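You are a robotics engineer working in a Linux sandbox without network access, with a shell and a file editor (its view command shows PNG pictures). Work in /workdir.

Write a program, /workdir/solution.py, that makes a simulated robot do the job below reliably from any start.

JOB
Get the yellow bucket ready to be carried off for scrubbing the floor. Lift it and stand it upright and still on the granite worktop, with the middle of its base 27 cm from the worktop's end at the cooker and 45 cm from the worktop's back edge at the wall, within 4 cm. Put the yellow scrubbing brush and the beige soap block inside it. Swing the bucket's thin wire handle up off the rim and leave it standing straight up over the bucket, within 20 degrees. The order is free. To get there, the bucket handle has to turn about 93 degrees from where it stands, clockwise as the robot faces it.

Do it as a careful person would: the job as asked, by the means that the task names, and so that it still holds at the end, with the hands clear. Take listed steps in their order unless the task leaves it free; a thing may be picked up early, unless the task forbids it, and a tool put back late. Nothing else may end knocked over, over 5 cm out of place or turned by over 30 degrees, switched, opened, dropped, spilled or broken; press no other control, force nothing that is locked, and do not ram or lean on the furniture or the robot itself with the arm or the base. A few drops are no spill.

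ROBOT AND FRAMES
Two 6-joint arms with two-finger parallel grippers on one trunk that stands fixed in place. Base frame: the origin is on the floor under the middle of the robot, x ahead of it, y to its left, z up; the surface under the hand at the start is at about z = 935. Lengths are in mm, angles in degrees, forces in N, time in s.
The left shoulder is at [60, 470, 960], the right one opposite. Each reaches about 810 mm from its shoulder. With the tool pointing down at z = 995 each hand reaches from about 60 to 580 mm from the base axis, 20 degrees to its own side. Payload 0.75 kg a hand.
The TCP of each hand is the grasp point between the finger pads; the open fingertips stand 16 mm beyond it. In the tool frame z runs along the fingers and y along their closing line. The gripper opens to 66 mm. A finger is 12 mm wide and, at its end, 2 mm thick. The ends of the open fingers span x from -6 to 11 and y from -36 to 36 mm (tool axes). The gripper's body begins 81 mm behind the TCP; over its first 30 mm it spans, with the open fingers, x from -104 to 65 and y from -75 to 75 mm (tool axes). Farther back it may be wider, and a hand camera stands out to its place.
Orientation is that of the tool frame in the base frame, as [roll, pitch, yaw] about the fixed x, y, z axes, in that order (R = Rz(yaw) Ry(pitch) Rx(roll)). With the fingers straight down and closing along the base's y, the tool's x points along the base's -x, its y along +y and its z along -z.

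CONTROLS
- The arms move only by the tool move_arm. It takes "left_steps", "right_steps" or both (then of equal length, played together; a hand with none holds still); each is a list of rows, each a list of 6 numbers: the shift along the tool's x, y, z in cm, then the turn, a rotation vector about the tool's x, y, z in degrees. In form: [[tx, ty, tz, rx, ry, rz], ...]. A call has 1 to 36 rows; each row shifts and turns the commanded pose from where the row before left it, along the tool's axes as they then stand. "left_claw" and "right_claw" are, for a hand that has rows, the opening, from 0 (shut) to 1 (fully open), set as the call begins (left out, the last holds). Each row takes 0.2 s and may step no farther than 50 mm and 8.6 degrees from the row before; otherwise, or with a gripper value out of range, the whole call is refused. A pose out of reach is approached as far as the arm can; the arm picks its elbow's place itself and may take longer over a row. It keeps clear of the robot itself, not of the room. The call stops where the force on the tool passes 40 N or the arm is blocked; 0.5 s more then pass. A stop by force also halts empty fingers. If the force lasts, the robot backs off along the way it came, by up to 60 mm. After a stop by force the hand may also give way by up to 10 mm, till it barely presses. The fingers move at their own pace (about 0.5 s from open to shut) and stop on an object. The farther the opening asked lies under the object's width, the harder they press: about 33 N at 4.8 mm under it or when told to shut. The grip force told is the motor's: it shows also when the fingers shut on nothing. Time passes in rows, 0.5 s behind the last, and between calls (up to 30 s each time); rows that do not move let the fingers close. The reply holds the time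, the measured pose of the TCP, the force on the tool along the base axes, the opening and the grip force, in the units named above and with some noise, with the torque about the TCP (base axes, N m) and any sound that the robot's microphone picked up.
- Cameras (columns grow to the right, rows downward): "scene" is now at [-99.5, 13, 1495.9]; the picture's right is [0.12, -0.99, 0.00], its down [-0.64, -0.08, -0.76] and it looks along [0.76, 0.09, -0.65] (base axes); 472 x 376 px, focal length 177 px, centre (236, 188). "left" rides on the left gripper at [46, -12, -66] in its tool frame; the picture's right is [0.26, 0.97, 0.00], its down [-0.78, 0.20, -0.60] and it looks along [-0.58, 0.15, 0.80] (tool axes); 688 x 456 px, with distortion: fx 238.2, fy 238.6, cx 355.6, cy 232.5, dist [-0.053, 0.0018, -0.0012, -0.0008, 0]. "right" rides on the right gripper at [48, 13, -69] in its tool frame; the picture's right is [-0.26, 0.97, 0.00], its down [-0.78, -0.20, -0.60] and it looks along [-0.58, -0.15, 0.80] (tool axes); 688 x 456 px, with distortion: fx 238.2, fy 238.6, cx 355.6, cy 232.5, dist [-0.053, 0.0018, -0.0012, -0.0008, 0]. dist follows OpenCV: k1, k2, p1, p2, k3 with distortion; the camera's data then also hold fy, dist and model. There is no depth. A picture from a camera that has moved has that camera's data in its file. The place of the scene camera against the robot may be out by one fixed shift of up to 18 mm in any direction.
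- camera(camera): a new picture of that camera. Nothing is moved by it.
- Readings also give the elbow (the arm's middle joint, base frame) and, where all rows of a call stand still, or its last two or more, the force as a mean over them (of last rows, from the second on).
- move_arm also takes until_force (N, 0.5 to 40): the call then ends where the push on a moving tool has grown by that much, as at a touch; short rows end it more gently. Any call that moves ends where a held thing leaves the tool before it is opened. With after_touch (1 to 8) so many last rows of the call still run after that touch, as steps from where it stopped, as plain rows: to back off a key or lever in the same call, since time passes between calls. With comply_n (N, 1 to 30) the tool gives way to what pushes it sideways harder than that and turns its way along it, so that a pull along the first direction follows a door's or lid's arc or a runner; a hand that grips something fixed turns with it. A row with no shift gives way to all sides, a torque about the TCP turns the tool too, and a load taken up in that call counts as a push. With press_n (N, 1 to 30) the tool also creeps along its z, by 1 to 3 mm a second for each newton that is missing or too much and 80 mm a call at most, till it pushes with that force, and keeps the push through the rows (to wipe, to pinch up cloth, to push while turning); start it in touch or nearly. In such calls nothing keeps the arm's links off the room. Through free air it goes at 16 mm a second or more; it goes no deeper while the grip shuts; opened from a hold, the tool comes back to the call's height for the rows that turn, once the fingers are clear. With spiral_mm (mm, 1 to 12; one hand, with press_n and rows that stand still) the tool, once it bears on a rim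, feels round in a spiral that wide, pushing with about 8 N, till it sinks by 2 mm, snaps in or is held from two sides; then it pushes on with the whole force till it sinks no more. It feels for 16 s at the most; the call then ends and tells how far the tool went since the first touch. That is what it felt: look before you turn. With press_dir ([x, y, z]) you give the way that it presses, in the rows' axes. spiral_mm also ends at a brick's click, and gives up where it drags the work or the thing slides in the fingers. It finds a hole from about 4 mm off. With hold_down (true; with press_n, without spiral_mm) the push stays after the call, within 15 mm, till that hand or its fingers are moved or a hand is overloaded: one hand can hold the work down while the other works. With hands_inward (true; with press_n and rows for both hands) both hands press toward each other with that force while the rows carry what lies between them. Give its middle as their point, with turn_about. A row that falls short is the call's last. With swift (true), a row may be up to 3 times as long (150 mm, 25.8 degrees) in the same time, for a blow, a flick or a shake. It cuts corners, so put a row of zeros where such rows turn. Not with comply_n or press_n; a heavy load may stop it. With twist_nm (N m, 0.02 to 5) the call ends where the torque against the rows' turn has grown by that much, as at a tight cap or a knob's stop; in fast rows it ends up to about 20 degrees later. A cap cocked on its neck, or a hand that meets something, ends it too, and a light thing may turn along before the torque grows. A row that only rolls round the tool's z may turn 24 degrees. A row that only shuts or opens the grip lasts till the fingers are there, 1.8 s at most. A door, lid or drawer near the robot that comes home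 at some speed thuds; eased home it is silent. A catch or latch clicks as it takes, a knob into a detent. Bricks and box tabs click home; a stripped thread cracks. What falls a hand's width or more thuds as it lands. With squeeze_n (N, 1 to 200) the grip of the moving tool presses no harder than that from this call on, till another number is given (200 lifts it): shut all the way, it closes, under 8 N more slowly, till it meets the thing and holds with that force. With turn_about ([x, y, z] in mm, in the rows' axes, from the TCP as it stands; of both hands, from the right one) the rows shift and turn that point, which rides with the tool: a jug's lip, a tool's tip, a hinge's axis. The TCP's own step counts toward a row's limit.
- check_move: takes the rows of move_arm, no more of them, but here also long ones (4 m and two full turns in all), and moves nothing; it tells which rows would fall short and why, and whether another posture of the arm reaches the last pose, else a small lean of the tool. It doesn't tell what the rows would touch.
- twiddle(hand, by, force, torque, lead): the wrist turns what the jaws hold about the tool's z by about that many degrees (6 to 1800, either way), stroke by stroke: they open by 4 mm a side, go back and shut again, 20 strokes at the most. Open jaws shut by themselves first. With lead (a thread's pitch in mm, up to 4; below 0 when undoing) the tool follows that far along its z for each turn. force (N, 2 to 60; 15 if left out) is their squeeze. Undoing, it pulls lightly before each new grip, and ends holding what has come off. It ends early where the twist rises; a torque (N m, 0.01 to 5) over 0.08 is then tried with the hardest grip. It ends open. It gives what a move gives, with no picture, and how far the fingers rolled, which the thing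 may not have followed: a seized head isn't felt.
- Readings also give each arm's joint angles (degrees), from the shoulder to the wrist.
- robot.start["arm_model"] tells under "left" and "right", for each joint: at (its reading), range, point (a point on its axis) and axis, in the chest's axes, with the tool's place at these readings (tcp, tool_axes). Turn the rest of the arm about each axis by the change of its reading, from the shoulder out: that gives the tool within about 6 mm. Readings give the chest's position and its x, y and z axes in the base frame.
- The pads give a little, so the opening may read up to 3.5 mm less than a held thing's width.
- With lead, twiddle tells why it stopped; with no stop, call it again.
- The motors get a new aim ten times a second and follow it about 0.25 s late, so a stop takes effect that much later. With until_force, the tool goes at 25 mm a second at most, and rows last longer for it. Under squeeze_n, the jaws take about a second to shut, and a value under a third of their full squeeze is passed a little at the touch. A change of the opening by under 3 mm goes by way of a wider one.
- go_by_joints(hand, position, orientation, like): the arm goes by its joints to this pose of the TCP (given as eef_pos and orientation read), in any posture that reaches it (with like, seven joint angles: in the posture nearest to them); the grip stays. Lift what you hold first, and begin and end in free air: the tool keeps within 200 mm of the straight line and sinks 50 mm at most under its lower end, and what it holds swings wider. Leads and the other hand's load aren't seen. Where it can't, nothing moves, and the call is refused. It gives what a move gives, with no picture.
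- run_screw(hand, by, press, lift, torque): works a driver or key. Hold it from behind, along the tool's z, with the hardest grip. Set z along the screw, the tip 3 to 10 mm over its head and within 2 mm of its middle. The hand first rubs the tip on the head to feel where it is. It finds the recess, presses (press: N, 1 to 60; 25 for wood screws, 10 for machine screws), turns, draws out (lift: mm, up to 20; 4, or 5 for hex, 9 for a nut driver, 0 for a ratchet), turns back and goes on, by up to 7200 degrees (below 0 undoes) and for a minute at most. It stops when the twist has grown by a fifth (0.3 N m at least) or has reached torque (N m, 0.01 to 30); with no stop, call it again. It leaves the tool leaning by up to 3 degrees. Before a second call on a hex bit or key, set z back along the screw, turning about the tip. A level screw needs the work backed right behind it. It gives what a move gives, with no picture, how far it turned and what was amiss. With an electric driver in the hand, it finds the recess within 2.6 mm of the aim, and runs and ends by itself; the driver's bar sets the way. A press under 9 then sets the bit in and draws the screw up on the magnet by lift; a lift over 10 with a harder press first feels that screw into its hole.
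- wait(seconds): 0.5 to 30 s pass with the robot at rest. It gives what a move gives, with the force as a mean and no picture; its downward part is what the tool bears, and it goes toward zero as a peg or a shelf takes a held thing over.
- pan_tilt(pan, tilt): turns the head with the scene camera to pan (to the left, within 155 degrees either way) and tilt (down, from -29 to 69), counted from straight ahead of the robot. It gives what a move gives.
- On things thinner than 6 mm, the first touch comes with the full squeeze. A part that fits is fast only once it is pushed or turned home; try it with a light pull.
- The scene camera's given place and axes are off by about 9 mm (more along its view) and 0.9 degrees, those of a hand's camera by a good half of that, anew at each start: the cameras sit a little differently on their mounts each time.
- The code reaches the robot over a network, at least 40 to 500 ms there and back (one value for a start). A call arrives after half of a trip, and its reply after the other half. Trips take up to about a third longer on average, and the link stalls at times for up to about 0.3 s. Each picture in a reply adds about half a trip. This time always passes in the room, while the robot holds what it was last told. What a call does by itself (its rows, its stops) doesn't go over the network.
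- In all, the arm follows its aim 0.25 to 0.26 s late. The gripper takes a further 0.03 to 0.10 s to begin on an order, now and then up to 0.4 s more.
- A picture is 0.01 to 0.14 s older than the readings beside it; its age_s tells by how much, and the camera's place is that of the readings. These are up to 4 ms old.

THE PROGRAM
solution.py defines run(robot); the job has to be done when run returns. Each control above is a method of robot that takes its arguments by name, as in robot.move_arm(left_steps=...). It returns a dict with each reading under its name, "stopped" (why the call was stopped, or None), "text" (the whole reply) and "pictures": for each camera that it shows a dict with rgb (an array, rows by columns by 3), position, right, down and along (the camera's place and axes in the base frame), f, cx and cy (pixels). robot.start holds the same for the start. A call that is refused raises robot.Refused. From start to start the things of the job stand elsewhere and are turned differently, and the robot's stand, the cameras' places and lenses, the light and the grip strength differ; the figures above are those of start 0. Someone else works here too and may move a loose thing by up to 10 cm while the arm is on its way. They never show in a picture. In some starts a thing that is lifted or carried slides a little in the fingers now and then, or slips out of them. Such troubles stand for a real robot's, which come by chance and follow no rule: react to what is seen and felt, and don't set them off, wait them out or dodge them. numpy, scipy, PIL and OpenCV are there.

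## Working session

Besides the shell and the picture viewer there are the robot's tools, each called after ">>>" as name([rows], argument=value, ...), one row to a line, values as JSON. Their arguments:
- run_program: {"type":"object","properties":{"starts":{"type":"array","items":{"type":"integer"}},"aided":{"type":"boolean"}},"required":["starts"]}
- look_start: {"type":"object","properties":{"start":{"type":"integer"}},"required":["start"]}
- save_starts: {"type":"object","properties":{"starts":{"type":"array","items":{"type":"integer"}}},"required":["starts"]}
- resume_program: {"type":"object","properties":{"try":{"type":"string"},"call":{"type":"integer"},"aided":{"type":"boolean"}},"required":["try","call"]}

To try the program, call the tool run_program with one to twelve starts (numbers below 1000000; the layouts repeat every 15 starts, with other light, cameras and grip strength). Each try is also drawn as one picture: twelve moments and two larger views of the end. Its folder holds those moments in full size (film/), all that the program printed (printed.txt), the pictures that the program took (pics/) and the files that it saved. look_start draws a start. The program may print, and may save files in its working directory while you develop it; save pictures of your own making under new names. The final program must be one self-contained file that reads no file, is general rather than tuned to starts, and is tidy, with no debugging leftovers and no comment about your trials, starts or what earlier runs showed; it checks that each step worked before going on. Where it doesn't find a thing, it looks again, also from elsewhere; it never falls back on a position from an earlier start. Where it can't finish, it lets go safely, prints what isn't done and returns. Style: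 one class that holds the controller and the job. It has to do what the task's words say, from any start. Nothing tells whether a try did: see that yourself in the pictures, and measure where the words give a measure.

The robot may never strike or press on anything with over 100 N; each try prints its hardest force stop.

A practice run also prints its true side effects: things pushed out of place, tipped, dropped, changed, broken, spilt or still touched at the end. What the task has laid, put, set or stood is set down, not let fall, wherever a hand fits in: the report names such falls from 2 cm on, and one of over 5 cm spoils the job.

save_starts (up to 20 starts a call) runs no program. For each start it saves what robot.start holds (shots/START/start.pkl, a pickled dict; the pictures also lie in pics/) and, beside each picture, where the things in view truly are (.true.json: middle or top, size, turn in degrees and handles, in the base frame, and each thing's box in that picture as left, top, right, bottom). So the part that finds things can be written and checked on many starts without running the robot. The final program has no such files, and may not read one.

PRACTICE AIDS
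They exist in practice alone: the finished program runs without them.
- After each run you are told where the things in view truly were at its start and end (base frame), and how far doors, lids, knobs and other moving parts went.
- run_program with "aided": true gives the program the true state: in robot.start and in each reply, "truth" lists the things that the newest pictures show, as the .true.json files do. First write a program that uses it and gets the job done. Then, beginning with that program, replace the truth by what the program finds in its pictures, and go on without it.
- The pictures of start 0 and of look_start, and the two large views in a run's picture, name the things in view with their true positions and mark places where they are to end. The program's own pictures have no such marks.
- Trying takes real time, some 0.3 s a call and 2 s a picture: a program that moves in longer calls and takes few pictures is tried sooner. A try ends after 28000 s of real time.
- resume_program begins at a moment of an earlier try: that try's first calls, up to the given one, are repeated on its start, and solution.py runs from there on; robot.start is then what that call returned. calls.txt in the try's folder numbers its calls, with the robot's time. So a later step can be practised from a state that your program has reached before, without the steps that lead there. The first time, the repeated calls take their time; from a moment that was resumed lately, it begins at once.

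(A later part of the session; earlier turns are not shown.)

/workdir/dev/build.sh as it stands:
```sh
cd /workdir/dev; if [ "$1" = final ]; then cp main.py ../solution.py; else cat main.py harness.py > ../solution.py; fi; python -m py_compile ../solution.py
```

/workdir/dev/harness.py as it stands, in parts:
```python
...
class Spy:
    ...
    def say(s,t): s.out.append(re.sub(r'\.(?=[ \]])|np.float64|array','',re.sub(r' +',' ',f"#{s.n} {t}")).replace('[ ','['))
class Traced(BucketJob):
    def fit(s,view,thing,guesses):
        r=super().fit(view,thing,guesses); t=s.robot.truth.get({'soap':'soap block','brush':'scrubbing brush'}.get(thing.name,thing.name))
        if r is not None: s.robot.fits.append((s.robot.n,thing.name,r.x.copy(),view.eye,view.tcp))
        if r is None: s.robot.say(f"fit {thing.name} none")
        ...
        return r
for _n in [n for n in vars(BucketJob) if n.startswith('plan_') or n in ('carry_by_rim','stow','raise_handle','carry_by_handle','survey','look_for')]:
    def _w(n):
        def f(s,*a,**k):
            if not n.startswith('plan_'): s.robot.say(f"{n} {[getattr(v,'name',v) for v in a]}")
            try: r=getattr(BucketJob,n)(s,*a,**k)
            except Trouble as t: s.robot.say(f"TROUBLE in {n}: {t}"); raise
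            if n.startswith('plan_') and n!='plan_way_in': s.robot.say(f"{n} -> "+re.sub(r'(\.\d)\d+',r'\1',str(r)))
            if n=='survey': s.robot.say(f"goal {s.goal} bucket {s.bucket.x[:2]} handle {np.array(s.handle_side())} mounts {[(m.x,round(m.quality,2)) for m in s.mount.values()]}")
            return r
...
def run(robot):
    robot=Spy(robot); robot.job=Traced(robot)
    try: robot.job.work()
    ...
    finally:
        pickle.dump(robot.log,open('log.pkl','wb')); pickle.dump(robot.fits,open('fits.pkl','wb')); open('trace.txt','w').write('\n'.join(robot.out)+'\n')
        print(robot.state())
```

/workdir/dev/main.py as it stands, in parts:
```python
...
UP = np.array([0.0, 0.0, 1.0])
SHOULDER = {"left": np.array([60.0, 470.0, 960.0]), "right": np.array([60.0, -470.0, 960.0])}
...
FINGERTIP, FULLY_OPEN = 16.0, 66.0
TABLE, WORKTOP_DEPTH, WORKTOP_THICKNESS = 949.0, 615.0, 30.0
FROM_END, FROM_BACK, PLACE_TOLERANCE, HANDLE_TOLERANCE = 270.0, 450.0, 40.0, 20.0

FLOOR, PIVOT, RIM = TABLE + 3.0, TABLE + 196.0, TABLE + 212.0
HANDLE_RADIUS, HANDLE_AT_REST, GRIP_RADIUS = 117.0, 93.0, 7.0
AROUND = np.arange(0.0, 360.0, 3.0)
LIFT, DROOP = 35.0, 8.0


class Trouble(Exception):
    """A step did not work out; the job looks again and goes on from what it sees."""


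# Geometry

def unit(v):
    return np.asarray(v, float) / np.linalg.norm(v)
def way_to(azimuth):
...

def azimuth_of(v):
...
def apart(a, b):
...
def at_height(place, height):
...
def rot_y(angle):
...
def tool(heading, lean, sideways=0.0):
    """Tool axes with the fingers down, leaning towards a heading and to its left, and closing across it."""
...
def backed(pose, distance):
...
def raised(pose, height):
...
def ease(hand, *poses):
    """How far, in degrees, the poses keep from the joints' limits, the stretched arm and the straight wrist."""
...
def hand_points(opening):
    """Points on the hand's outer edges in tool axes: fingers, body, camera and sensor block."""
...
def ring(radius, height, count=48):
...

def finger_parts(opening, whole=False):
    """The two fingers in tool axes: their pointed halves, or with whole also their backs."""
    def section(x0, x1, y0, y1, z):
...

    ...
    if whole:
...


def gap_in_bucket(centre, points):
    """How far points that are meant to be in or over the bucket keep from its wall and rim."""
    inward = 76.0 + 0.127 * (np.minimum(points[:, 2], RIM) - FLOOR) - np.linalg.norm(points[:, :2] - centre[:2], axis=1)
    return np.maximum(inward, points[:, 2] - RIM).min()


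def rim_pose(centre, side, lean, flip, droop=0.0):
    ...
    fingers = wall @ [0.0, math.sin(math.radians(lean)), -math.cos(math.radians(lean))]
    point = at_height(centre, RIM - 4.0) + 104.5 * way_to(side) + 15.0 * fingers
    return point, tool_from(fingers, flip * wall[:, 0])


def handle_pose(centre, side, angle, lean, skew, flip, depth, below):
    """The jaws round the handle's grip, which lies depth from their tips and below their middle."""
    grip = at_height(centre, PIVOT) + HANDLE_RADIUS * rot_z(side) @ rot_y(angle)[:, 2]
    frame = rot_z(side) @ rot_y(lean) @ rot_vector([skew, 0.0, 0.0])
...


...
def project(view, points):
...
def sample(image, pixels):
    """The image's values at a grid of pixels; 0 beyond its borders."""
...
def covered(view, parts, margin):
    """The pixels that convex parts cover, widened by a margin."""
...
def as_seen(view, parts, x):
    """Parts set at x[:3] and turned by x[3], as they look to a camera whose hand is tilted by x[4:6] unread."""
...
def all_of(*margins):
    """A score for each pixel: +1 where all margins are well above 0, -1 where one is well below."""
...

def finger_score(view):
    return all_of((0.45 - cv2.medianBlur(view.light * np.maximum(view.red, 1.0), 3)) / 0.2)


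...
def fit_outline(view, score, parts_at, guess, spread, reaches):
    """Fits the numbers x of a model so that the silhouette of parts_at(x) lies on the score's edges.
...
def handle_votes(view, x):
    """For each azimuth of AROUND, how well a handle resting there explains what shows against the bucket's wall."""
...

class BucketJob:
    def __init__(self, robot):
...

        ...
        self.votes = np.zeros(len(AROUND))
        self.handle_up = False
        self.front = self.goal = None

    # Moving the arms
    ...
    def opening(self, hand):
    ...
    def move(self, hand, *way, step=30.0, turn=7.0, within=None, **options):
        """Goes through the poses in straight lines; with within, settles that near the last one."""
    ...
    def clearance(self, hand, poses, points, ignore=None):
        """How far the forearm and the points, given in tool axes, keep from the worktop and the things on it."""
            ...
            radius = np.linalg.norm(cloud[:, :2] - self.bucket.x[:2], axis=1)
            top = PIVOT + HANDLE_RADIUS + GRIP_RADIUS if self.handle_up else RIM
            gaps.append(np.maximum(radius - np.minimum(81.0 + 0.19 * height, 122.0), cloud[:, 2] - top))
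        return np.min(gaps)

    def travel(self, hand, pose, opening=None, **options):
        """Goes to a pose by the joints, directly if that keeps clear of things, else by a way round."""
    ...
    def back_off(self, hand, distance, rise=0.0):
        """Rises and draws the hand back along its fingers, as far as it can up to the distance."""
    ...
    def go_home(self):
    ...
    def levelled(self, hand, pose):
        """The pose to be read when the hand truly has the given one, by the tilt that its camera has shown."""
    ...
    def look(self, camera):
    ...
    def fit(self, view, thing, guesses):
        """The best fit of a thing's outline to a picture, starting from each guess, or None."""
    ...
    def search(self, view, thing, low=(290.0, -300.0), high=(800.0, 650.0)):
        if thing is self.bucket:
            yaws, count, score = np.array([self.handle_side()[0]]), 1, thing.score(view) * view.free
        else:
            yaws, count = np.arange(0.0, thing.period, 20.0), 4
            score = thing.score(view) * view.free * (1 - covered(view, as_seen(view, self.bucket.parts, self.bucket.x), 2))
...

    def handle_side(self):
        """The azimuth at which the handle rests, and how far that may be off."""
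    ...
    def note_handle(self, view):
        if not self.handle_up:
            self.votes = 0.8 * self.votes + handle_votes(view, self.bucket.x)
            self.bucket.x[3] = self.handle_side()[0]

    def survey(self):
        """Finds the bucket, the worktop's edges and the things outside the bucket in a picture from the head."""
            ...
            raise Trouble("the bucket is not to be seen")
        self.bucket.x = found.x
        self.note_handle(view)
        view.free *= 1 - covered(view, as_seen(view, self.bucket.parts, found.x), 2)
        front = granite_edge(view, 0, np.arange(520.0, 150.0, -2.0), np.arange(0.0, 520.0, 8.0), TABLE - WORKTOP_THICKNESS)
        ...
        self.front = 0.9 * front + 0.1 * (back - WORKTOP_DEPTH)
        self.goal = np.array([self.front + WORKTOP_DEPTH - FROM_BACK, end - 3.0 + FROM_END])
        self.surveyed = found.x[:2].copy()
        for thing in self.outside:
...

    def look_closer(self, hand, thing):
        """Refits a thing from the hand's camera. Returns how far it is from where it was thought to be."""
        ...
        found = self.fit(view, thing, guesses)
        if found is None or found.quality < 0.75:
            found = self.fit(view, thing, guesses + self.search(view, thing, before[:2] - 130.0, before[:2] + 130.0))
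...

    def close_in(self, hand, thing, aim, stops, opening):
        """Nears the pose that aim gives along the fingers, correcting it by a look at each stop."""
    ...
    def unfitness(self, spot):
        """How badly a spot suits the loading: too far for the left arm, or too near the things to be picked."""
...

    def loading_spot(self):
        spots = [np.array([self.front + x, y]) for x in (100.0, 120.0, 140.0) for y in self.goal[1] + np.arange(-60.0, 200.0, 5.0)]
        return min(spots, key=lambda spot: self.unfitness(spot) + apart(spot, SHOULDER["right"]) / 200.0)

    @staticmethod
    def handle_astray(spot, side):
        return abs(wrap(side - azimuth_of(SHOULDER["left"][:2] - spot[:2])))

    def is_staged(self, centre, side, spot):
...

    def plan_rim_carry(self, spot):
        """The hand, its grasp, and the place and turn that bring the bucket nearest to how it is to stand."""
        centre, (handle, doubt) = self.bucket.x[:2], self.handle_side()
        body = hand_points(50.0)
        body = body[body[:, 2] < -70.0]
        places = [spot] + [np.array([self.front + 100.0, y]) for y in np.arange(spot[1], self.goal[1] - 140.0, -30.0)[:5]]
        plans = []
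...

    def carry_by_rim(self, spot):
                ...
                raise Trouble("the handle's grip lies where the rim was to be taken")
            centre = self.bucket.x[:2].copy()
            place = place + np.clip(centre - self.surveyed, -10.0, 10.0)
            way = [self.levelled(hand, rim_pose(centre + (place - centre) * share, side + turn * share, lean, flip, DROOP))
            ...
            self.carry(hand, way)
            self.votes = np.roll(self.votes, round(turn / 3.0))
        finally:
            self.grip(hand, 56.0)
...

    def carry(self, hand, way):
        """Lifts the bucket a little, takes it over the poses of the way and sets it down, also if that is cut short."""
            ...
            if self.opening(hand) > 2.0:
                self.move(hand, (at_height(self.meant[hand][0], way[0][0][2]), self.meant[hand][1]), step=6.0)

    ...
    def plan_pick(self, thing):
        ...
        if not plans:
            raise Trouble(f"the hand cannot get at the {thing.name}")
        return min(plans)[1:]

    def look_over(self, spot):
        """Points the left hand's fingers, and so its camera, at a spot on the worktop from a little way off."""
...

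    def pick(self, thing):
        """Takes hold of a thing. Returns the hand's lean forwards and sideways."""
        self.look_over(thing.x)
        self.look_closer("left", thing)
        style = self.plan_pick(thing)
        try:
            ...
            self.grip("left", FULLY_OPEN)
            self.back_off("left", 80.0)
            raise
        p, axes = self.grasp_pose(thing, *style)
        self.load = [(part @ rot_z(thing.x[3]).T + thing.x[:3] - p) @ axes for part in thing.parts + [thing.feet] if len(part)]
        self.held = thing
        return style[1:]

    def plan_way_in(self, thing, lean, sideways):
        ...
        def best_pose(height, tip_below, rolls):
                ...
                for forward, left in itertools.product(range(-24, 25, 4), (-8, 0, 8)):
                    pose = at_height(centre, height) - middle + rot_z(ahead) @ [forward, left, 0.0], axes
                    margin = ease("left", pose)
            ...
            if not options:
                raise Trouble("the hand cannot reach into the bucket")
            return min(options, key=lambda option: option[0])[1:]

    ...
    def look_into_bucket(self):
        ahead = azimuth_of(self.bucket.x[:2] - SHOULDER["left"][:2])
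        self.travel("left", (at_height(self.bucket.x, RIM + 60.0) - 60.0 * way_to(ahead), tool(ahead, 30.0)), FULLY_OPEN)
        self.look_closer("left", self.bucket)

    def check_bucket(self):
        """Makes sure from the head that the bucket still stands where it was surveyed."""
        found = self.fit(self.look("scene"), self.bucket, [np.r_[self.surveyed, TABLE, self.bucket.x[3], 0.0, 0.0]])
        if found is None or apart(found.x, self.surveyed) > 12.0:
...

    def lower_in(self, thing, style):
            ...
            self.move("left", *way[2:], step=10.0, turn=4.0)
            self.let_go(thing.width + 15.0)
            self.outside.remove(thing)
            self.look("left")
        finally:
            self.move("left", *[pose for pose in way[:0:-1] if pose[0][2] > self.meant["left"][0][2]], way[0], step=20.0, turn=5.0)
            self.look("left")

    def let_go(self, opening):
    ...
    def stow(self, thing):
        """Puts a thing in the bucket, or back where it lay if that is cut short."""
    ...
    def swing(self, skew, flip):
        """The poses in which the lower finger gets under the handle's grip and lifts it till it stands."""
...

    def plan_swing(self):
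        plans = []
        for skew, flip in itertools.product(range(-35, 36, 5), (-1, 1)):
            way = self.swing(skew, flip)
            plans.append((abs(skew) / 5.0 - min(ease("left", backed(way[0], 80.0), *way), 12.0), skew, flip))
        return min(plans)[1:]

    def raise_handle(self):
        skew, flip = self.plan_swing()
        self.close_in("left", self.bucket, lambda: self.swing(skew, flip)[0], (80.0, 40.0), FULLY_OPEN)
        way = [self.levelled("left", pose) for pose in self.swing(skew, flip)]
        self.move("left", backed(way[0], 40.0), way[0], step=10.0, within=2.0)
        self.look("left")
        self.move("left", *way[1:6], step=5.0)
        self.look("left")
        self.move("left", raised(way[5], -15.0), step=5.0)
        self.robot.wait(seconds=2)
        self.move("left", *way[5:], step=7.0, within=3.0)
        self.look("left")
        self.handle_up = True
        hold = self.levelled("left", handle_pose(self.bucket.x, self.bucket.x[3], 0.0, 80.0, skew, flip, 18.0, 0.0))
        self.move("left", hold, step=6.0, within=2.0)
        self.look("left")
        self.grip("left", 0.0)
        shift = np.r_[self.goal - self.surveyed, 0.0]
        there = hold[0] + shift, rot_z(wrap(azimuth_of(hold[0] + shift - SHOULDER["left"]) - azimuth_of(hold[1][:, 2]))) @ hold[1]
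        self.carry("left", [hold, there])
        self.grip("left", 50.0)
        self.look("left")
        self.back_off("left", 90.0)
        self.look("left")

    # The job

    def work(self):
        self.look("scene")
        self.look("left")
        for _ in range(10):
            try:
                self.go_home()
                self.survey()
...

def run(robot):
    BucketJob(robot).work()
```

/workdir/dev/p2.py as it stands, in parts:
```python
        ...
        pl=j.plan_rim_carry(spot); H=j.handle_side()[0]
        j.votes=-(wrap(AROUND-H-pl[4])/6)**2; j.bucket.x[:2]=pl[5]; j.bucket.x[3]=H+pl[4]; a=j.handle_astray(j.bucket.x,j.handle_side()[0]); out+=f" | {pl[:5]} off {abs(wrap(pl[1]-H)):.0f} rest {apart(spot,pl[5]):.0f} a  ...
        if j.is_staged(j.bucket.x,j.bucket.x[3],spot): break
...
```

View /tmp/m.png

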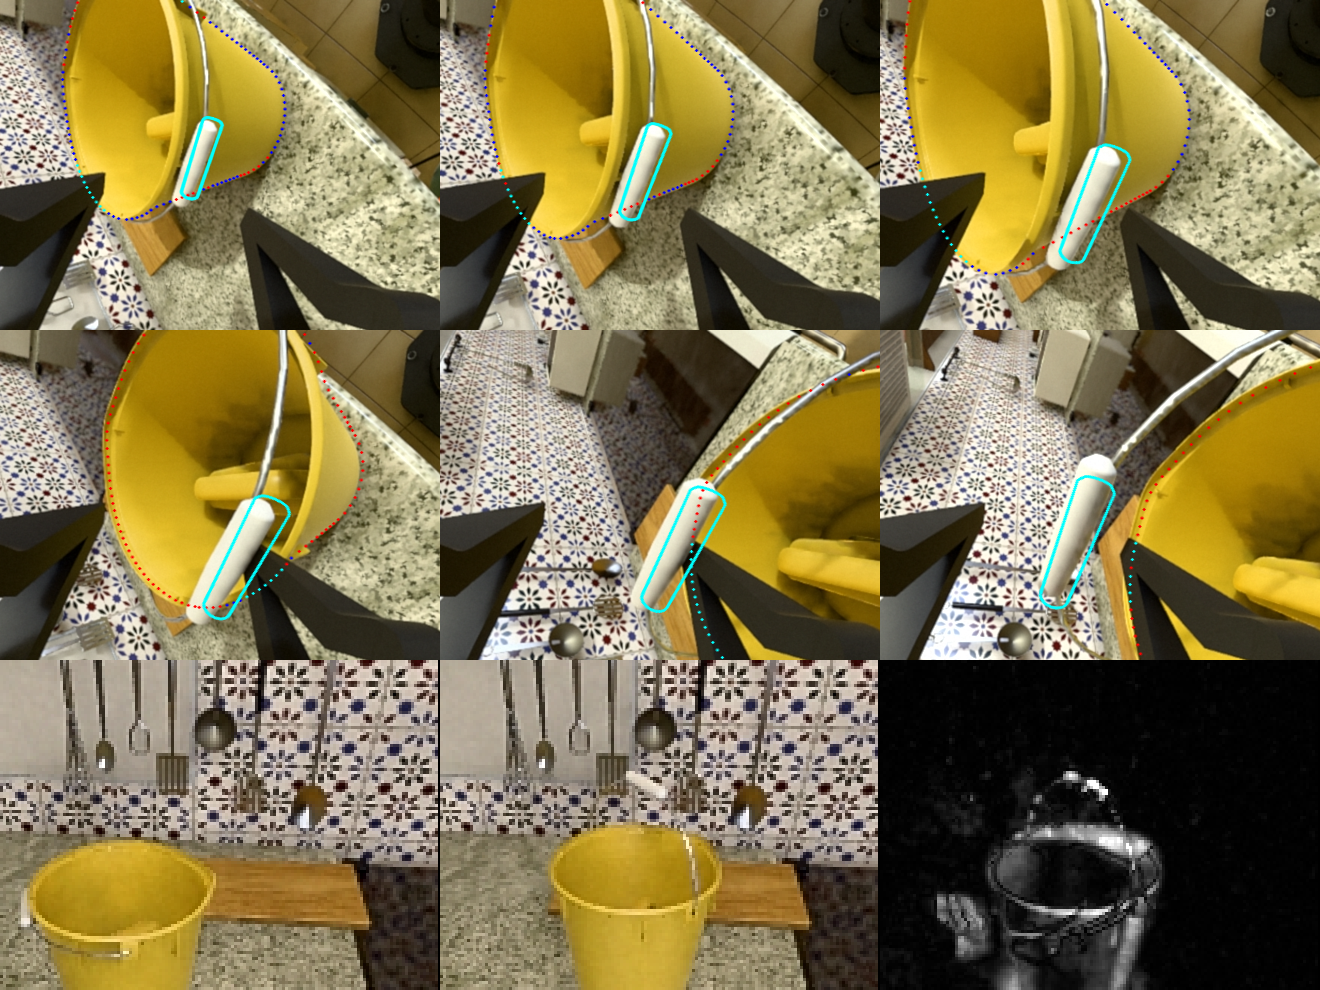

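```bash
cd /workdir/dev && python - <<'EOF'
s=open('main.py').read()
def rep(a,b,n=1):
    global s
    assert s.count(a)>=1,a
    s=s.replace(a,b)
def cut(a,b,new):
    global s
    i=s.index(a); j=s.index(b,i); s=s[:i]+new+s[j:]
rep('''class Trouble(Exception):
    """A step did not work out; the job looks again and goes on from what it sees."""
''','''class Trouble(Exception):
    """A step did not work out; the job looks again and goes on from what it sees."""


class Awkward(Trouble):
    """A step cannot be done while the bucket stands as it does."""
''')
rep("FLOOR, PIVOT, RIM = TABLE + 3.0, TABLE + 196.0, TABLE + 212.0","FLOOR, PIVOT, RIM = 3.0, 196.0, 212.0")
cut('def finger_parts','    """The two fingers','''def grip_parts(angle):
    """The handle's white grip, on a bucket as above, with the handle at an angle from upright."""
    rings = np.vstack([ring(radius, end, 16) for radius, end in ((5.5, -30), (7, -28.5), (7, 28.5), (5.5, 30))])
    return [(rings[:, [0, 2, 1]] + HANDLE_RADIUS * UP) @ rot_y(angle).T + PIVOT * UP]


def finger_parts(opening, whole=False):
''')
rep('''    inward = 76.0 + 0.127 * (np.minimum(points[:, 2], RIM) - FLOOR) - np.linalg.norm(points[:, :2] - centre[:2], axis=1)
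    return np.maximum(inward, points[:, 2] - RIM).min()''','''    x, y, z = (points - centre[:3]).T
    return np.maximum(75.6 + 0.127 * np.minimum(z, RIM) - np.hypot(x, y), z - RIM).min()''')
rep("point = at_height(centre, RIM - 4.0) + 104.5 * way_to(side) + 15.0 * fingers","point = centre[:3] + (RIM - 4.0) * UP + 104.5 * way_to(side) + 14.0 * fingers")
rep("grip = at_height(centre, PIVOT) + HANDLE_RADIUS","grip = centre[:3] + PIVOT * UP + HANDLE_RADIUS")
rep('''def finger_score(view):''','''def white_score(view):
    return all_of((view.blue - 0.65) / 0.15, (view.light - 0.4) / 0.15)


def finger_score(view):''')
rep('''class BucketJob:''','''def standing_angle(view, earlier, x):
    """The angle of a standing handle, from where a view differs from earlier ones with the handle down, or None."""
    level = np.median(view.rgb)
    change = np.min([np.abs(cv2.GaussianBlur(view.rgb - rgb * level / np.median(rgb), (0, 0), 0.7)).mean(2) for rgb in earlier], axis=0)
    angles = np.arange(-44.0, 45.0, 2.0)
    axis = np.linspace((0.0, -28.0, HANDLE_RADIUS), (0.0, 28.0, HANDLE_RADIUS), 11)
    grips = np.array(as_seen(view, [axis @ rot_y(angle).T + PIVOT * UP for angle in angles], x))
    strength = np.minimum(sample(change, project(view, grips)), 0.3 * level).mean(1) / level
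    return angles[np.argmax(strength)] if strength.max() > 0.1 else None


class BucketJob:''')
rep('''        self.handle_up = False
        self.front = self.goal = None
''','''        self.handle_angle = None
        self.earlier = []
        self.front = self.goal = self.surveyed = None
''')
rep('''            top = PIVOT + HANDLE_RADIUS + GRIP_RADIUS if self.handle_up else RIM
            gaps.append(np.maximum(radius - np.minimum(81.0 + 0.19 * height, 122.0), cloud[:, 2] - top))''','''            top = RIM if self.handle_angle is None else PIVOT + HANDLE_RADIUS + GRIP_RADIUS
            gaps.append(np.maximum(radius - np.minimum(81.0 + 0.19 * height, 122.0), height - top))''')
rep('''        if not self.handle_up:
            self.votes = 0.8 * self.votes + handle_votes(view, self.bucket.x)
            self.bucket.x[3] = self.handle_side()[0]
''','''        if self.handle_angle is None:
            self.votes = 0.8 * self.votes + handle_votes(view, self.bucket.x)
        self.bucket.x[3] = self.handle_side()[0]

    def note_turn(self, turn):
        self.votes = np.roll(self.votes, round(turn / 3.0))
''')
rep('''        self.bucket.x = found.x
        self.note_handle(view)
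        view.free''','''        self.bucket.x = np.r_[found.x[:3], self.handle_side()[0], 0.0, 0.0]
        if self.handle_angle is not None:
            self.handle_angle = standing_angle(view, self.earlier, self.bucket.x)
            self.votes *= 0.1 if self.handle_angle is None else 1.0
        if self.handle_angle is None:
            self.earlier.append(view.rgb)
        self.note_handle(view)
        view.free''')
rep('''        if found is None or found.quality < 0.75:''','''        if found is None or found.quality < (0.6 if thing is self.bucket else 0.75):''')
rep('''        if thing is self.bucket:
            self.note_handle(view)
''','''        if thing is self.bucket:
            self.note_handle(view)
            thing.x[2] += 0.3 * (TABLE - thing.x[2])
''')
cut('    def loading_spot','    @staticmethod\n    def handle_astray','''    def loading_spot(self):
        spots = [np.array([self.front + x, y, TABLE]) for x in (100.0, 120.0, 140.0) for y in self.goal[1] + np.arange(-60.0, 200.0, 5.0)]
        return min(spots, key=lambda spot: self.unfitness(spot) + apart(spot, SHOULDER["right"]) / 200.0)

''')
rep("centre, (handle, doubt) = self.bucket.x[:2], self.handle_side()","centre, (handle, doubt) = self.bucket.x[:3], self.handle_side()")
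rep("[np.array([self.front + 100.0, y]) for y in","[np.array([self.front + 100.0, y, TABLE]) for y in")
rep('''            centre = self.bucket.x[:2].copy()
            place = place + np.clip(centre - self.surveyed, -10.0, 10.0)''','''            centre = self.bucket.x[:3]
            place = place + np.clip(centre - self.surveyed, -10.0, 10.0)''')
rep("self.votes = np.roll(self.votes, round(turn / 3.0))\n        finally","self.note_turn(turn)\n        finally")
rep("self.surveyed = found.x[:2].copy()","self.surveyed = at_height(found.x, TABLE)")
rep("end - 3.0 + FROM_END])","end - 3.0 + FROM_END, TABLE])")
rep("np.r_[self.surveyed, TABLE, self.bucket.x[3], 0.0, 0.0]","np.r_[self.surveyed, self.bucket.x[3], 0.0, 0.0]")
rep("pose = at_height(centre, height) - middle","pose = centre[:3] + height * UP - middle")
rep("(at_height(self.bucket.x, RIM + 60.0) - 60.0 * way_to(ahead)","(at_height(self.bucket.x, TABLE + RIM + 60.0) - 60.0 * way_to(ahead)")
rep('raise Trouble(f"the hand cannot get at the {thing.name}")','raise Awkward(f"the hand cannot get at the {thing.name}")')
rep('raise Trouble("the hand cannot reach into the bucket")','raise Awkward("the hand cannot reach into the bucket")')
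rep("self.move(hand, (at_height(self.meant[hand][0], way[0][0][2]), self.meant[hand][1]), step=6.0)","self.move(hand, (at_height(self.meant[hand][0], way[0][0][2] - 3.0), self.meant[hand][1]), step=6.0)")
cut('    def look_over','    def pick(','''    def lookout(self, spot):
        """A pose in which the left hand's fingers, and so its camera, point at a spot from a little way off, or None."""
        heading = azimuth_of(spot[:2] - SHOULDER["left"][:2])
        for back, lean in itertools.product((150.0, 190.0, 230.0, 300.0), range(15, 70, 5)):
            pose = backed((at_height(spot, TABLE + 40.0), tool(heading, lean)), back)
            if ease("left", pose) > 5.0 and self.clearance("left", [pose], hand_points(FULLY_OPEN)) > 25.0:
                return pose
        return None

    def seek(self, thing):
        """Finds a thing with the left hand's camera: where the head saw it, else all over the worktop."""
        spots = [np.array([self.front + x, self.goal[1] + y]) for y in (300.0, 150.0, 450.0, 0.0) for x in (300.0, 130.0)]
        for spot in spots if thing.x is None else [thing.x[:2]] + spots:
            pose = self.lookout(spot)
            if pose is not None:
                self.travel("left", pose, FULLY_OPEN)
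                view = self.look("left")
                found = self.fit(view, thing, self.search(view, thing, spot - 150.0, spot + 150.0))
                if found is not None and found.quality > 0.6:
                    thing.x, self.tilt["left"] = found.x, found.x[4:]
                    return
        raise Trouble(f"the {thing.name} is not to be found")

''')
rep('''        self.look_over(thing.x)
        self.look_closer("left", thing)
''','''        self.seek(thing)
''')
rep('''            self.outside.remove(thing)
            self.look("left")
''','''            self.outside.remove(thing)
''')
rep('''step=20.0, turn=5.0)
            self.look("left")
''','''step=20.0, turn=5.0)
''')
rep('''            self.let_go(thing.width + 15.0)''','''            if self.opening("left") < 3.0:
                raise Trouble(f"the {thing.name} has slipped out")
            self.let_go(thing.width + 15.0)''')
rep('''                self.back_off("left", 80.0)
            self.load, self.held = [], None
''','''                self.back_off("left", 80.0)
            elif self.held and apart(self.meant["left"][0], self.bucket.x) < 80.0:
                self.outside.remove(thing)
            self.load, self.held = [], None
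''')
cut('    def plan_swing','def run(robot)','''    def plan_swing(self):
        plans = []
        for skew, flip in itertools.product(range(-35, 36, 5), (-1, 1)):
            way = self.swing(skew, flip)
            margin = min(ease("left", backed(way[0], 80.0), *way), self.plan_haul(self.bucket.x[3], skew, flip)[0])
            plans += [(abs(skew) / 5.0 - min(margin, 12.0), skew, flip)] * int(margin > 1.0)
        if not plans:
            raise Awkward("the hand cannot get under the handle")
        return min(plans)[1:]

    def plan_haul(self, side, skew, flip):
        """The ease, the turn and the poses of the hand that holds the standing handle on its way to the goal."""
        centre, shift, plans = self.bucket.x[:3], self.goal - self.surveyed, []
        for turn in range(-80, 81, 10):
            way = [handle_pose(centre + shift * share, side + turn * share, 0.0, 80.0, skew, flip, 22.0, 0.0)
                   for share in np.linspace(0.0, 1.0, 5)]
            plans.append((ease("left", *[raised(pose, LIFT) for pose in way], backed(way[-1], 80.0)), turn, way))
        return max(plans, key=lambda plan: min(plan[0], 12.0) - abs(plan[1]) / 10.0)

    def fit_grip(self):
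        """Corrects the bucket's place and turn by the resting handle's grip, white against the wall."""
        view, grip = self.look("left"), grip_parts(HANDLE_AT_REST)
        score = white_score(view) * view.free * covered(view, as_seen(view, self.bucket.parts, self.bucket.x), 0)
        found = fit_outline(view, score, lambda x: as_seen(view, grip, x), self.bucket.x, [3, 3, 4, 8, 0.01, 0.01], (24, 14, 8, 4))
        if found.quality < 0.4:
            raise Trouble("the handle's grip is not where it was")
        self.bucket.x = found.x

    def raise_handle(self):
        """Swings the handle up on the lower finger, and goes on to carry the bucket by it."""
        skew, flip = self.plan_swing()
        try:
            self.close_in("left", self.bucket, lambda: self.swing(skew, flip)[0], (80.0, 40.0), FULLY_OPEN)
            under = self.levelled("left", self.swing(skew, flip)[0])
            self.move("left", backed(under, 40.0), under, step=10.0, within=2.0)
            self.fit_grip()
            way = [self.levelled("left", pose) for pose in self.swing(skew, flip)]
            self.move("left", *way[:2], step=5.0, within=2.0)
            self.handle_angle = 0.0
            self.move("left", *way[2:], step=7.0)
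            self.haul(self.bucket.x[3], 0.0, skew, flip)
        finally:
            self.grip("left", FULLY_OPEN)
            self.back_off("left", 90.0)

    def haul(self, side, angle, skew, flip):
        """Pinches the standing handle's grip, sets it upright and carries the bucket to the goal."""
        _, turn, way = self.plan_haul(side, skew, flip)
        grasp = handle_pose(self.bucket.x, side, angle, 80.0, skew, flip, 22.0, 0.0)
        self.move("left", self.levelled("left", grasp), step=7.0, within=2.0)
        if abs(self.grip("left", 0.0) - 2.0 * GRIP_RADIUS) > 8.0:
            raise Trouble("the fingers missed the handle's grip")
        way = [self.levelled("left", pose) for pose in way]
        self.move("left", way[0], step=7.0)
        self.carry("left", way)
        self.note_turn(turn)

    def carry_by_handle(self):
        """Takes the standing handle anew, to put it or the bucket right."""
        styles = itertools.product(self.bucket.x[3] + np.array([0.0, 180.0]), range(-35, 36, 5), (-1, 1))
        side, skew, flip = max(styles, key=lambda style: min(self.plan_haul(*style)[0], 12.0) - abs(style[1]) / 5.0)
        angle = self.handle_angle * math.cos(math.radians(side - self.bucket.x[3]))
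        try:
            self.close_in("left", self.bucket, lambda: handle_pose(self.bucket.x, side, angle, 80.0, skew, flip, 22.0, 0.0),
                          (110.0, 80.0), FULLY_OPEN)
            self.haul(side, angle, skew, flip)
        finally:
            self.grip("left", FULLY_OPEN)
            self.back_off("left", 90.0)

    # The job

    def undone(self, share):
        """What is not done, judged with a share of the tolerances."""
        left = [f"the {thing.name} is not in the bucket" for thing in self.outside]
        if self.handle_angle is None or abs(self.handle_angle) > share * HANDLE_TOLERANCE:
            left.append("the handle does not stand upright")
        if self.surveyed is None or apart(self.surveyed, self.goal) > share * PLACE_TOLERANCE:
            left.append("the bucket is not at its place")
        return left

    def take_step(self):
        spot = self.loading_spot()
        if len(self.outside) == 2 and not self.is_staged(self.bucket.x, self.bucket.x[3], spot):
            return self.carry_by_rim(spot)
        try:
            if self.outside:
                self.stow(self.outside[0])
            elif self.handle_angle is None:
                self.raise_handle()
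            else:
                self.carry_by_handle()
        except Awkward:
            self.go_home()
            self.survey()
            self.carry_by_rim(self.loading_spot())

    def work(self):
        self.look("scene")
        self.look("left")
        for steps_left in range(MOST_STEPS, -1, -1):
            try:
                self.go_home()
                self.survey()
                if not self.undone(0.55) or not steps_left:
                    break
                self.take_step()
            except (Trouble, self.robot.Refused) as trouble:
                print("Trying again:", trouble)
        print("Not done: " + "; ".join(self.undone(1.0)) if self.undone(1.0) else "The bucket stands ready.")


''')
rep("LIFT, DROOP = 35.0, 8.0","LIFT, DROOP = 35.0, 8.0\nMOST_STEPS = 12")
open('main.py','w').write(s)
h=open('harness.py').read()
h=h.replace("""s.robot.say(f"goal {s.goal} bucket {s.bucket.x[:2]} handle {np.array(s.handle_side())} mounts {[(m.x,round(m.quality,2)) for m in s.mount.values()]}")""",
"""s.robot.say(f"goal {s.goal[:2]} bucket {s.bucket.x[:2]} handle {np.array(s.handle_side())} angle {s.handle_angle}")
            if n=='fit_grip': s.robot.say(f"grip -> {s.bucket.x}")""")
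h=h.replace("'survey','look_for')","'survey','fit_grip')").replace("n!='plan_way_in'","n not in ('plan_way_in','plan_haul')").replace("if not n.startswith('plan_'): s.robot.say","if not n.startswith('plan_') and n not in ('survey','fit_grip'): s.robot.say")
h=h.replace("""pickle.dump(robot.log""","""robot.say(f"mounts {[(m.x,round(float(m.quality),2)) for m in robot.job.mount.values()]}")
        pickle.dump(robot.log""")
open('harness.py','w').write(h)
EOF
grep -n "RIM\|PIVOT\|FLOOR" main.py | cut -c1-150; sed -i 's/j.bucket.x\[:2\]=pl\[5\]/j.bucket.x[:3]=pl[5]; j.surveyed=np.array(pl[5])/' p2.py; time python p2.py; bash build.sh
```

```text
23:FLOOR, PIVOT, RIM = 3.0, 196.0, 212.0
206:    return [(rings[:, [0, 2, 1]] + HANDLE_RADIUS * UP) @ rot_y(angle).T + PIVOT * UP]
223:    return np.maximum(75.6 + 0.127 * np.minimum(z, RIM) - np.hypot(x, y), z - RIM).min()
230:    point = centre[:3] + (RIM - 4.0) * UP + 104.5 * way_to(side) + 14.0 * fingers
236:    grip = centre[:3] + PIVOT * UP + HANDLE_RADIUS * rot_z(side) @ rot_y(angle)[:, 2]
460:    grips = np.array(as_seen(view, [axis @ rot_y(angle).T + PIVOT * UP for angle in angles], x))
567:            top = RIM if self.handle_angle is None else PIVOT + HANDLE_RADIUS + GRIP_RADIUS
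889:        for height in np.linspace(FLOOR + (4.0 if thing is self.soap else 36.0), RIM + 25.0, 7):
896:        self.travel("left", (at_height(self.bucket.x, TABLE + RIM + 60.0) - 60.0 * way_to(ahead), tool(ahead, 30.0)), FULLY_OPEN)
0 H [89.  8.] d 506 | ('right', 240, 50, 1, 30) off 151 rest 30 a 15 swing (0, -1) 31
1 H [-179.    5.] d 522 | ('right', 290, 40, -1, -30) off 109 rest 0 a 24 swing (0, 1) 39
2 H [-161.    8.] d 493 | ('left', 80, -50, -1, -10) off 119 rest 0 a 53 swing (0, 1) 23
3 H [-16.  29.] d 537 | ('right', 120, -50, -1, 90) off 136 rest 0 a 59 swing (-15, -1) 19
4 H [-18.  30.] d 536 | ('right', 120, -50, -1, 80) off 138 rest 0 a 72 | ('left', 180, 40, -1, 50) off 118 rest 0 a 22 swing (0, -1) 36
5 H [-84.  10.] d 537 | ('left', 100, -50, -1, -70) off 176 rest 0 a 75 | ('left', 90, -40, 1, -50) off 116 rest 0 a 25 swing (0, -1) 19
6 H [-13.  26.] d 491 | ('right', 120, -50, -1, 100) off 133 rest 0 a 44 swing (0, -1) 34
7 H [-5. 30.] d 494 | ('left', 140, 50, 1, 100) off 144 rest 0 a 36 swing (0, -1) 40
8 H [-6. 27.] d 521 | ('right', 150, -40, 1, 60) off 156 rest 30 a 77 | ('left', 170, 40, -1, 50) off 116 rest 0 a 29 swing (0, -1) 37
9 H [-101.    7.] d 539 | ('right', 320, 50, 1, -40) off 61 rest 0 a 83 | ('left', 100, -40, 1, -60) off 119 rest 0 a 23 swing (0, -1) 22
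10 H [120.  51.] d 517 | ('right', 280, 40, -1, 0) off 160 rest 0 a 8 swing (0, -1) 26
11 H [-178.    6.] d 529 | ('right', 300, 40, -1, -30) off 118 rest 0 a 26 swing (0, -1) 17
12 H [-84.  13.] d 492 | ('left', 90, -50, -1, -60) off 174 rest 0 a 86 | ('left', 100, -25, 1, -60) off 116 rest 0 a 26 swing (0, -1) 16
13 H [96.  9.] d 491 | ('right', 250, 50, 1, 20) off 154 rest 0 a 16 swing (0, -1) 32
14 H [-11.  30.] d 516 | ('left', 160, 50, 1, 70) off 171 rest 0 a 75 | ('left', 170, 25, -1, 40) off 111 rest 0 a 35 swing (0, -1) 35
real	0m35.929s
user	0m33.116s
sys	0m2.831s
```

```bash
cd /workdir/dev && wc -l main.py && grep -n "    def " main.py | sed 's/    def //; s/(.*//' | tr '\n' ' '
```

```text
1065 main.py
211:section 393:    misses 466:__init__ 491:pose 495:opening 498:lead 505:play 521:move 539:settle 552:grip 556:clearance 571:travel 581:    poses_on 591:back_off 598:go_home 603:levelled 609:look 622:allow_for_hand 627:    on_hand 640:fit 652:search 660:handle_side 666:note_handle 671:note_turn 674:survey 702:look_closer 719:close_in 732:unfitness 737:loading_spot 742:handle_astray 745:is_staged 748:plan_rim_carry 774:carry_by_rim 794:carry 806:grasp_pose 811:plan_pick 825:lookout 834:seek 848:pick 865:plan_way_in 871:    best_pose 894:look_into_bucket 899:check_bucket 905:lower_in 919:let_go 923:stow 944:swing 952:plan_swing 962:plan_haul 971:fit_grip 980:raise_handle 997:haul 1009:carry_by_handle 1024:undone 1033:take_step 1049:work 
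```

>>> run_program(starts=[3,9], aided=true)

```text
start 3: the program ran to its end; ended at 345 s after 173 calls; force stops 0; side effects: none; picture: runs/012_start3/film.png
truly, at the start (base frame, mm): bucket middle [479.0, -122.0, 1055.0], turned 91.0 degrees; far worktop top [510.0, 170.0, 949.0], turned -90.0 degrees; scrubbing brush middle [527.0, 330.0, 991.0], turned -162.0 degrees; soap block middle [373.0, 265.0, 968.0], turned -164.0 degrees; front left burner knob middle [318.0, -473.0, 832.0], turned to 0.0 degrees (shut 0.0, open 180.0); back left burner knob middle [318.0, -545.0, 832.0], turned to 0.0 degrees (shut 0.0, open 180.0); oven dial middle [318.0, -340.0, 832.0], turned to 0.0 degrees (shut 0.0, open 240.0); middle burner knob middle [318.0, -618.0, 832.0], turned to 0.0 degrees (shut 0.0, open 180.0); cooker glass lid middle [542.0, -675.0, 940.0], turned to -0.0 degrees (shut 0.0, open 90.0); oven light button middle [323.0, -750.0, 850.0], slid to -0.0 (shut 0.0, open 3.0)
truly, at the end (base frame, mm): bucket middle [449.0, 68.0, 1055.0], turned -175.0 degrees; scrubbing brush middle [527.0, 330.0, 991.0], turned -162.0 degrees; bucket handle middle [440.0, 174.0, 1139.0], turned to 93.0 degrees (shut 93.0, open -93.0); front left burner knob middle [318.0, -473.0, 832.0], turned to 0.0 degrees (shut 0.0, open 180.0); back left burner knob middle [318.0, -545.0, 832.0], turned to 0.0 degrees (shut 0.0, open 180.0); oven dial middle [318.0, -340.0, 832.0], turned to 0.0 degrees (shut 0.0, open 240.0); middle burner knob middle [318.0, -618.0, 832.0], turned to 0.0 degrees (shut 0.0, open 180.0); cooker glass lid middle [542.0, -675.0, 940.0], turned to -0.0 degrees (shut 0.0, open 90.0); oven light button middle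 [323.0, -750.0, 850.0], slid to -0.0 (shut 0.0, open 3.0)
truly, parts that move: front left burner knob turns from 0 (shut) to 180 (open) degrees: 0 at the start, 0 to 0 on the way, 0 at the end; back left burner knob turns from 0 (shut) to 180 (open) degrees: 0 at the start, 0 to 0 on the way, 0 at the end; oven dial turns from 0 (shut) to 240 (open) degrees: 0 at the start, 0 to 0 on the way, 0 at the end; middle burner knob turns from 0 (shut) to 180 (open) degrees: 0 at the start, 0 to 0 on the way, 0 at the end; cooker glass lid turns from 0 (shut) to 90 (open) degrees: -0 at the start, -0 to -0 on the way, -0 at the end; oven light button slides from 0 (shut) to 3 (open) mm: -0 at the start, -0 to -0 on the way, -0 at the end; bucket handle turns from 93 (shut) to -93 (open) degrees: 93 at the start, 93 to 93 on the way, 93 at the end; top green drawer slides from 0 (shut) to 390 (open) mm: 0 at the start, 0 to 0 on the way, 0 at the end
Trying again: the right hand cannot reach there
Trying again: the right hand cannot reach there
Trying again: the right hand cannot reach there
Trying again: the brush has been moved
Trying again: the brush has been moved
Trying again: the brush has been moved
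Trying again: the brush has been moved
Trying again: the brush has been moved
Trying again: the brush has been moved
Trying again: the brush has been moved
Not done: the brush is not in the bucket; the handle does not stand upright; the bucket is not at its place
 B[449,68,1055]y-175t0 S[450,68,971]y136t0 R[527,330,991]y-162t0 H93

start 9: the program ran to its end; ended at 355 s after 168 calls; force stops 0; side effects: none; picture: runs/012_start9/film.png
truly, at the start (base frame, mm): bucket middle [464.0, -80.0, 1055.0], turned -8.0 degrees; far worktop top [510.0, 170.0, 949.0], turned -90.0 degrees; scrubbing brush middle [660.0, 317.0, 991.0], turned -172.0 degrees; soap block middle [441.0, 295.0, 968.0], turned -79.0 degrees; bucket handle middle [449.0, -185.0, 1139.0], turned to 93.0 degrees (shut 93.0, open -93.0); front left burner knob middle [318.0, -473.0, 832.0], turned to 0.0 degrees (shut 0.0, open 180.0); back left burner knob middle [318.0, -545.0, 832.0], turned to 0.0 degrees (shut 0.0, open 180.0); oven dial middle [318.0, -340.0, 832.0], turned to 0.0 degrees (shut 0.0, open 240.0); middle burner knob middle [318.0, -618.0, 832.0], turned to 0.0 degrees (shut 0.0, open 180.0); cooker glass lid middle [542.0, -675.0, 940.0], turned to -0.0 degrees (shut 0.0, open 90.0); oven light button middle [323.0, -750.0, 850.0], slid to -0.0 (shut 0.0, open 3.0)
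truly, at the end (base frame, mm): bucket middle [514.0, 64.0, 1055.0], turned 11.0 degrees; far worktop top [510.0, 170.0, 949.0], turned -90.0 degrees; scrubbing brush middle [660.0, 317.0, 991.0], turned -172.0 degrees; soap block middle [441.0, 295.0, 968.0], turned -79.0 degrees; bucket handle middle [534.0, -40.0, 1139.0], turned to 93.0 degrees (shut 93.0, open -93.0); front left burner knob middle [318.0, -473.0, 832.0], turned to 0.0 degrees (shut 0.0, open 180.0); back left burner knob middle [318.0, -545.0, 832.0], turned to 0.0 degrees (shut 0.0, open 180.0); oven dial middle [318.0, -340.0, 832.0], turned to 0.0 degrees (shut 0.0, open 240.0); middle burner knob middle [318.0, -618.0, 832.0], turned to 0.0 degrees (shut 0.0, open 180.0); cooker glass lid middle [542.0, -675.0, 940.0], turned to -0.0 degrees (shut 0.0, open 90.0); oven light button middle [323.0, -750.0, 850.0], slid to -0.0 (shut 0.0, open 3.0)
truly, parts that move: bucket handle turns from 93 (shut) to -93 (open) degrees: 93 at the start, 93 to 93 on the way, 93 at the end; front left burner knob turns from 0 (shut) to 180 (open) degrees: 0 at the start, 0 to 0 on the way, 0 at the end; back left burner knob turns from 0 (shut) to 180 (open) degrees: 0 at the start, 0 to 0 on the way, 0 at the end; oven dial turns from 0 (shut) to 240 (open) degrees: 0 at the start, 0 to 0 on the way, 0 at the end; middle burner knob turns from 0 (shut) to 180 (open) degrees: 0 at the start, 0 to 0 on the way, 0 at the end; cooker glass lid turns from 0 (shut) to 90 (open) degrees: -0 at the start, -0 to -0 on the way, -0 at the end; oven light button slides from 0 (shut) to 3 (open) mm: -0 at the start, -0 to -0 on the way, -0 at the end
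Trying again: the bucket has been moved
Trying again: the left hand cannot reach there
Trying again: the left hand cannot reach there
Trying again: the left hand cannot reach there
Trying again: the left hand cannot reach there
Trying again: the left hand cannot reach there
Trying again: the left hand cannot reach there
Trying again: the left hand cannot reach there
Trying again: the left hand cannot reach there
Trying again: the left hand cannot reach there
Trying again: the left hand cannot reach there
Trying again: the left hand cannot reach there
Not done: the soap is not in the bucket; the brush is not in the bucket; the handle does not stand upright
 B[514,64,1055]y11t0 S[441,295,968]y-79t0 R[660,317,991]y-172t0 H93
```

```bash
cd /workdir/dev && cat > tr.sh <<'EOF'
# tr.sh run first last : condensed trace
cut -c1-${4:-140} /workdir/runs/$1*/trace.txt | grep -v "^#[0-9]* [lr][0-9]* .*w=[0-9.]* $" | grep -v "fit .* scene q" | uniq | sed -n "$2,$3p"
EOF
bash tr.sh 012_start3 1 62; echo; bash tr.sh 012_start9 1 26
```

```text
#3 fit bucket hand q0.91 err=[-13 4 -1] yaw -119 tilt [0 0]
#3 fit soap hand q0.88 err=[-7 -1 1] yaw -0 tilt [0 0]
#3 fit brush hand q0.92 err=[-35 -19 -1] yaw 0 tilt [-1 1]
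#3 goal [493 49] bucket [466 -118] handle [-16 29] angle None
#3 carry_by_rim [([428., 74., 949])]
#3 plan_rim_carry -> ('right', 120, -50, -1, 90, ((427.9), (74.0), (949.0)))
#4 r36 [486 -221 1243] e=[126 -169 39] w=56.0 B[479,-122,1055]y91t0 S[373,265,968]y-164t0 R[527,330,991]y-162t0
#6 fit bucket hand q0.65 err=[-1 1 -1] yaw -17 tilt [-3 -4]
#9 fit bucket hand q0.90 err=[-3 -1 1] yaw -6 tilt [-4 -3]
#11 r4 [436 -28 1148] e=[2 0 -1] w=8.6 B[484,-117,1055]y94t0
#12 r4 [434 -28 1177] e=[-0 1 -7] w=7.1 B[483,-110,1078]y94t4
#13 r7 [431 -29 1152] e=[-3 0 6] w=7.0 B[486,-113,1059]y96t3
#14 r4 [431 -30 1151] e=[-3 -0 5] w=56.4 B[489,-112,1055]y96t0
#15 TROUBLE in carry_by_rim: the right hand cannot reach there
#18 fit bucket hand q0.91 err=[-15 3 -1] yaw -22 tilt [0 1]
#18 fit soap hand q0.88 err=[-8 -4 1] yaw 0 tilt [-0 0]
#18 fit brush hand q0.91 err=[-16 -11 -0] yaw 1 tilt [-0 0]
#18 goal [493 49] bucket [474 -109] handle [-17 29] angle None
#18 carry_by_rim [([428., 74., 949])]
#18 plan_rim_carry -> ('right', 120, -50, -1, 90, ((427.9), (74.0), (949.0)))
#21 fit bucket hand q0.68 err=[-1 2 -0] yaw -22 tilt [-2 -3]
#23 fit bucket hand q0.78 err=[-0 1 -3] yaw -18 tilt [-3 -2]
#24 r6 [445 -17 1148] e=[-2 -1 2] w=56.4 H93
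#25 r4 [446 -17 1149] e=[-1 -1 2] w=7.9 B[495,-106,1056]y100t1
#26 r4 [445 -15 1177] e=[-2 2 -4] w=5.8 B[497,-97,1079]y103t4
#27 r7 [440 -16 1153] e=[-7 1 10] w=5.8 B[497,-98,1059]y104t3
#28 r4 [441 -18 1150] e=[-6 -1 6] w=56.0 B[498,-96,1055]y102t0
#29 TROUBLE in carry_by_rim: the right hand cannot reach there
#32 fit bucket hand q0.89 err=[-14 2 -1] yaw -28 tilt [-0 0]
#32 fit soap hand q0.88 err=[-7 -2 1] yaw -0 tilt [-0 0]
#32 fit brush hand q0.92 err=[-10 -7 -1] yaw 0 tilt [-0 -0]
#32 goal [493 49] bucket [484 -94] handle [-15 27] angle None
#32 carry_by_rim [([428., 74., 949])]
#32 plan_rim_carry -> ('right', 120, -50, -1, 90, ((427.9), (74.0), (949.0)))
#35 fit bucket hand q0.70 err=[0 3 1] yaw -28 tilt [-2 -4]
#39 fit bucket hand q0.74 err=[0 2 -3] yaw -24 tilt [-3 -2]
#42 r4 [458 2 1148] e=[2 1 2] w=6.0 B[505,-87,1055]y108t0
#43 r4 [457 3 1178] e=[1 3 -3] w=4.9 B[502,-87,1084]y106t1
#44 r7 [454 1 1148] e=[-3 1 5] w=5.0 B[501,-88,1056]y107t1
#45 r4 [454 -1 1148] e=[-2 -1 4] w=56.4 B[502,-87,1055]y107t0
#46 TROUBLE in carry_by_rim: the right hand cannot reach there
#49 fit bucket hand q0.92 err=[-13 3 -1] yaw -32 tilt [0 0]
#49 fit soap hand q0.88 err=[8 12 1] yaw -1 tilt [1 -0]
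#49 fit brush hand q0.93 err=[-42 -21 -1] yaw 0 tilt [-1 1]
#49 goal [493 49] bucket [489 -84] handle [-11 26] angle None
#49 carry_by_rim [([428., 84., 949])]
#49 plan_rim_carry -> ('right', 140, -40, 1, 70, ((427.9), (54.0), (949.0)))
#51 fit bucket hand q0.82 err=[-5 -2 3] yaw -28 tilt [-3 -1]
#54 fit bucket hand q0.84 err=[3 3 3] yaw -29 tilt [-3 -2]
#56 r4 [436 -10 1150] e=[4 1 2] w=6.0 B[510,-81,1056]y112t1
#57 r4 [432 -10 1180] e=[-1 2 -4] w=5.0 B[515,-80,1092]y116t3
#58 r25 [348 11 1180] e=[3 1 -3] w=5.0 B[446,67,1084]y-174t2
#59 r7 [348 8 1155] e=[3 -2 9] w=5.0 B[445,65,1060]y-174t3
#60 r4 [349 8 1150] e=[4 -2 4] w=55.6 B[449,68,1055]y-175t0
#63 fit bucket hand q0.93 err=[-6 -1 1] yaw -35 tilt [-0 0]
#63 fit soap hand q0.89 err=[-12 -4 1] yaw 0 tilt [-0 1]
#63 fit brush hand q0.92 err=[-10 -8 -0] yaw 0 tilt [-0 -0]
#63 goal [493 51] bucket [443 67] handle [92 7] angle None
#63 stow ['soap']
#65 fit bucket hand q0.86 err=[-3 4 7] yaw -2 tilt [1 -1]
#67 fit soap hand q0.90 err=[1 -11 1] yaw -1 tilt [-2 -1]
#67 plan_pick -> ((15.2), 35, 0)

#3 goal [508 53] bucket [465 -78] handle [-101 7] angle None
#3 carry_by_rim [([444., 93., 949])]
#3 plan_rim_carry -> ('right', 320, 50, 1, -40, ((443.5), (93.0), (949.0)))
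#4 r34 [512 -193 1206] e=[0 0 0] w=55.9 B[469,10,1055]y-6t0 S[441,295,968]y-79t0 R[660,317,991]y-172t0 H93
#5 fit bucket none
#5 fit bucket hand q0.74 err=[0 -7 7] yaw -1 tilt [-2 -1]
#7 TROUBLE in carry_by_rim: the bucket has been moved
#9 goal [509 53] bucket [469 12] handle [-100 4] angle None
#9 carry_by_rim [([444., 93., 949])]
#9 plan_rim_carry -> ('left', 110, -50, -1, -80, ((443.7), (93.0), (949.0)))
#11 fit bucket hand q0.67 err=[1 2 2] yaw -1 tilt [-2 1]
#14 fit bucket hand q0.63 err=[-1 -0 3] yaw -0 tilt [-2 1]
#16 l4 [444 111 1149] e=[1 1 -1] w=5.7 B[474,14,1055]y-3t0
#17 l4 [442 107 1182] e=[-1 -2 -4] w=4.4 B[472,11,1088]y-4t1
#18 l7 [441 110 1149] e=[-2 1 2] w=4.4 B[472,13,1057]y-3t1
#19 l4 [442 111 1150] e=[-1 2 3] w=55.6 B[473,12,1055]y-3t0
#20 TROUBLE in carry_by_rim: the left hand cannot reach there
#22 goal [508 53] bucket [473 14] handle [-98 4] angle None
#22 carry_by_rim [([444., 93., 949])]
#22 plan_rim_carry -> ('left', 110, -50, -1, -80, ((443.5), (93.0), (949.0)))
#24 fit bucket hand q0.69 err=[1 2 3] yaw -2 tilt [-2 1]
#29 fit bucket hand q0.61 err=[-0 1 3] yaw -1 tilt [-2 1]
#32 l4 [449 114 1148] e=[2 1 -2] w=6.8 B[480,18,1055]y1t0
#33 l4 [450 110 1181] e=[2 -2 -5] w=6.0 B[478,13,1090]y-1t1
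#34 l7 [448 114 1148] e=[1 1 -0] w=6.0 B[477,16,1057]y0t1
#35 l4 [449 114 1148] e=[1 2 0] w=56.2 B[478,15,1055]y0t0
```

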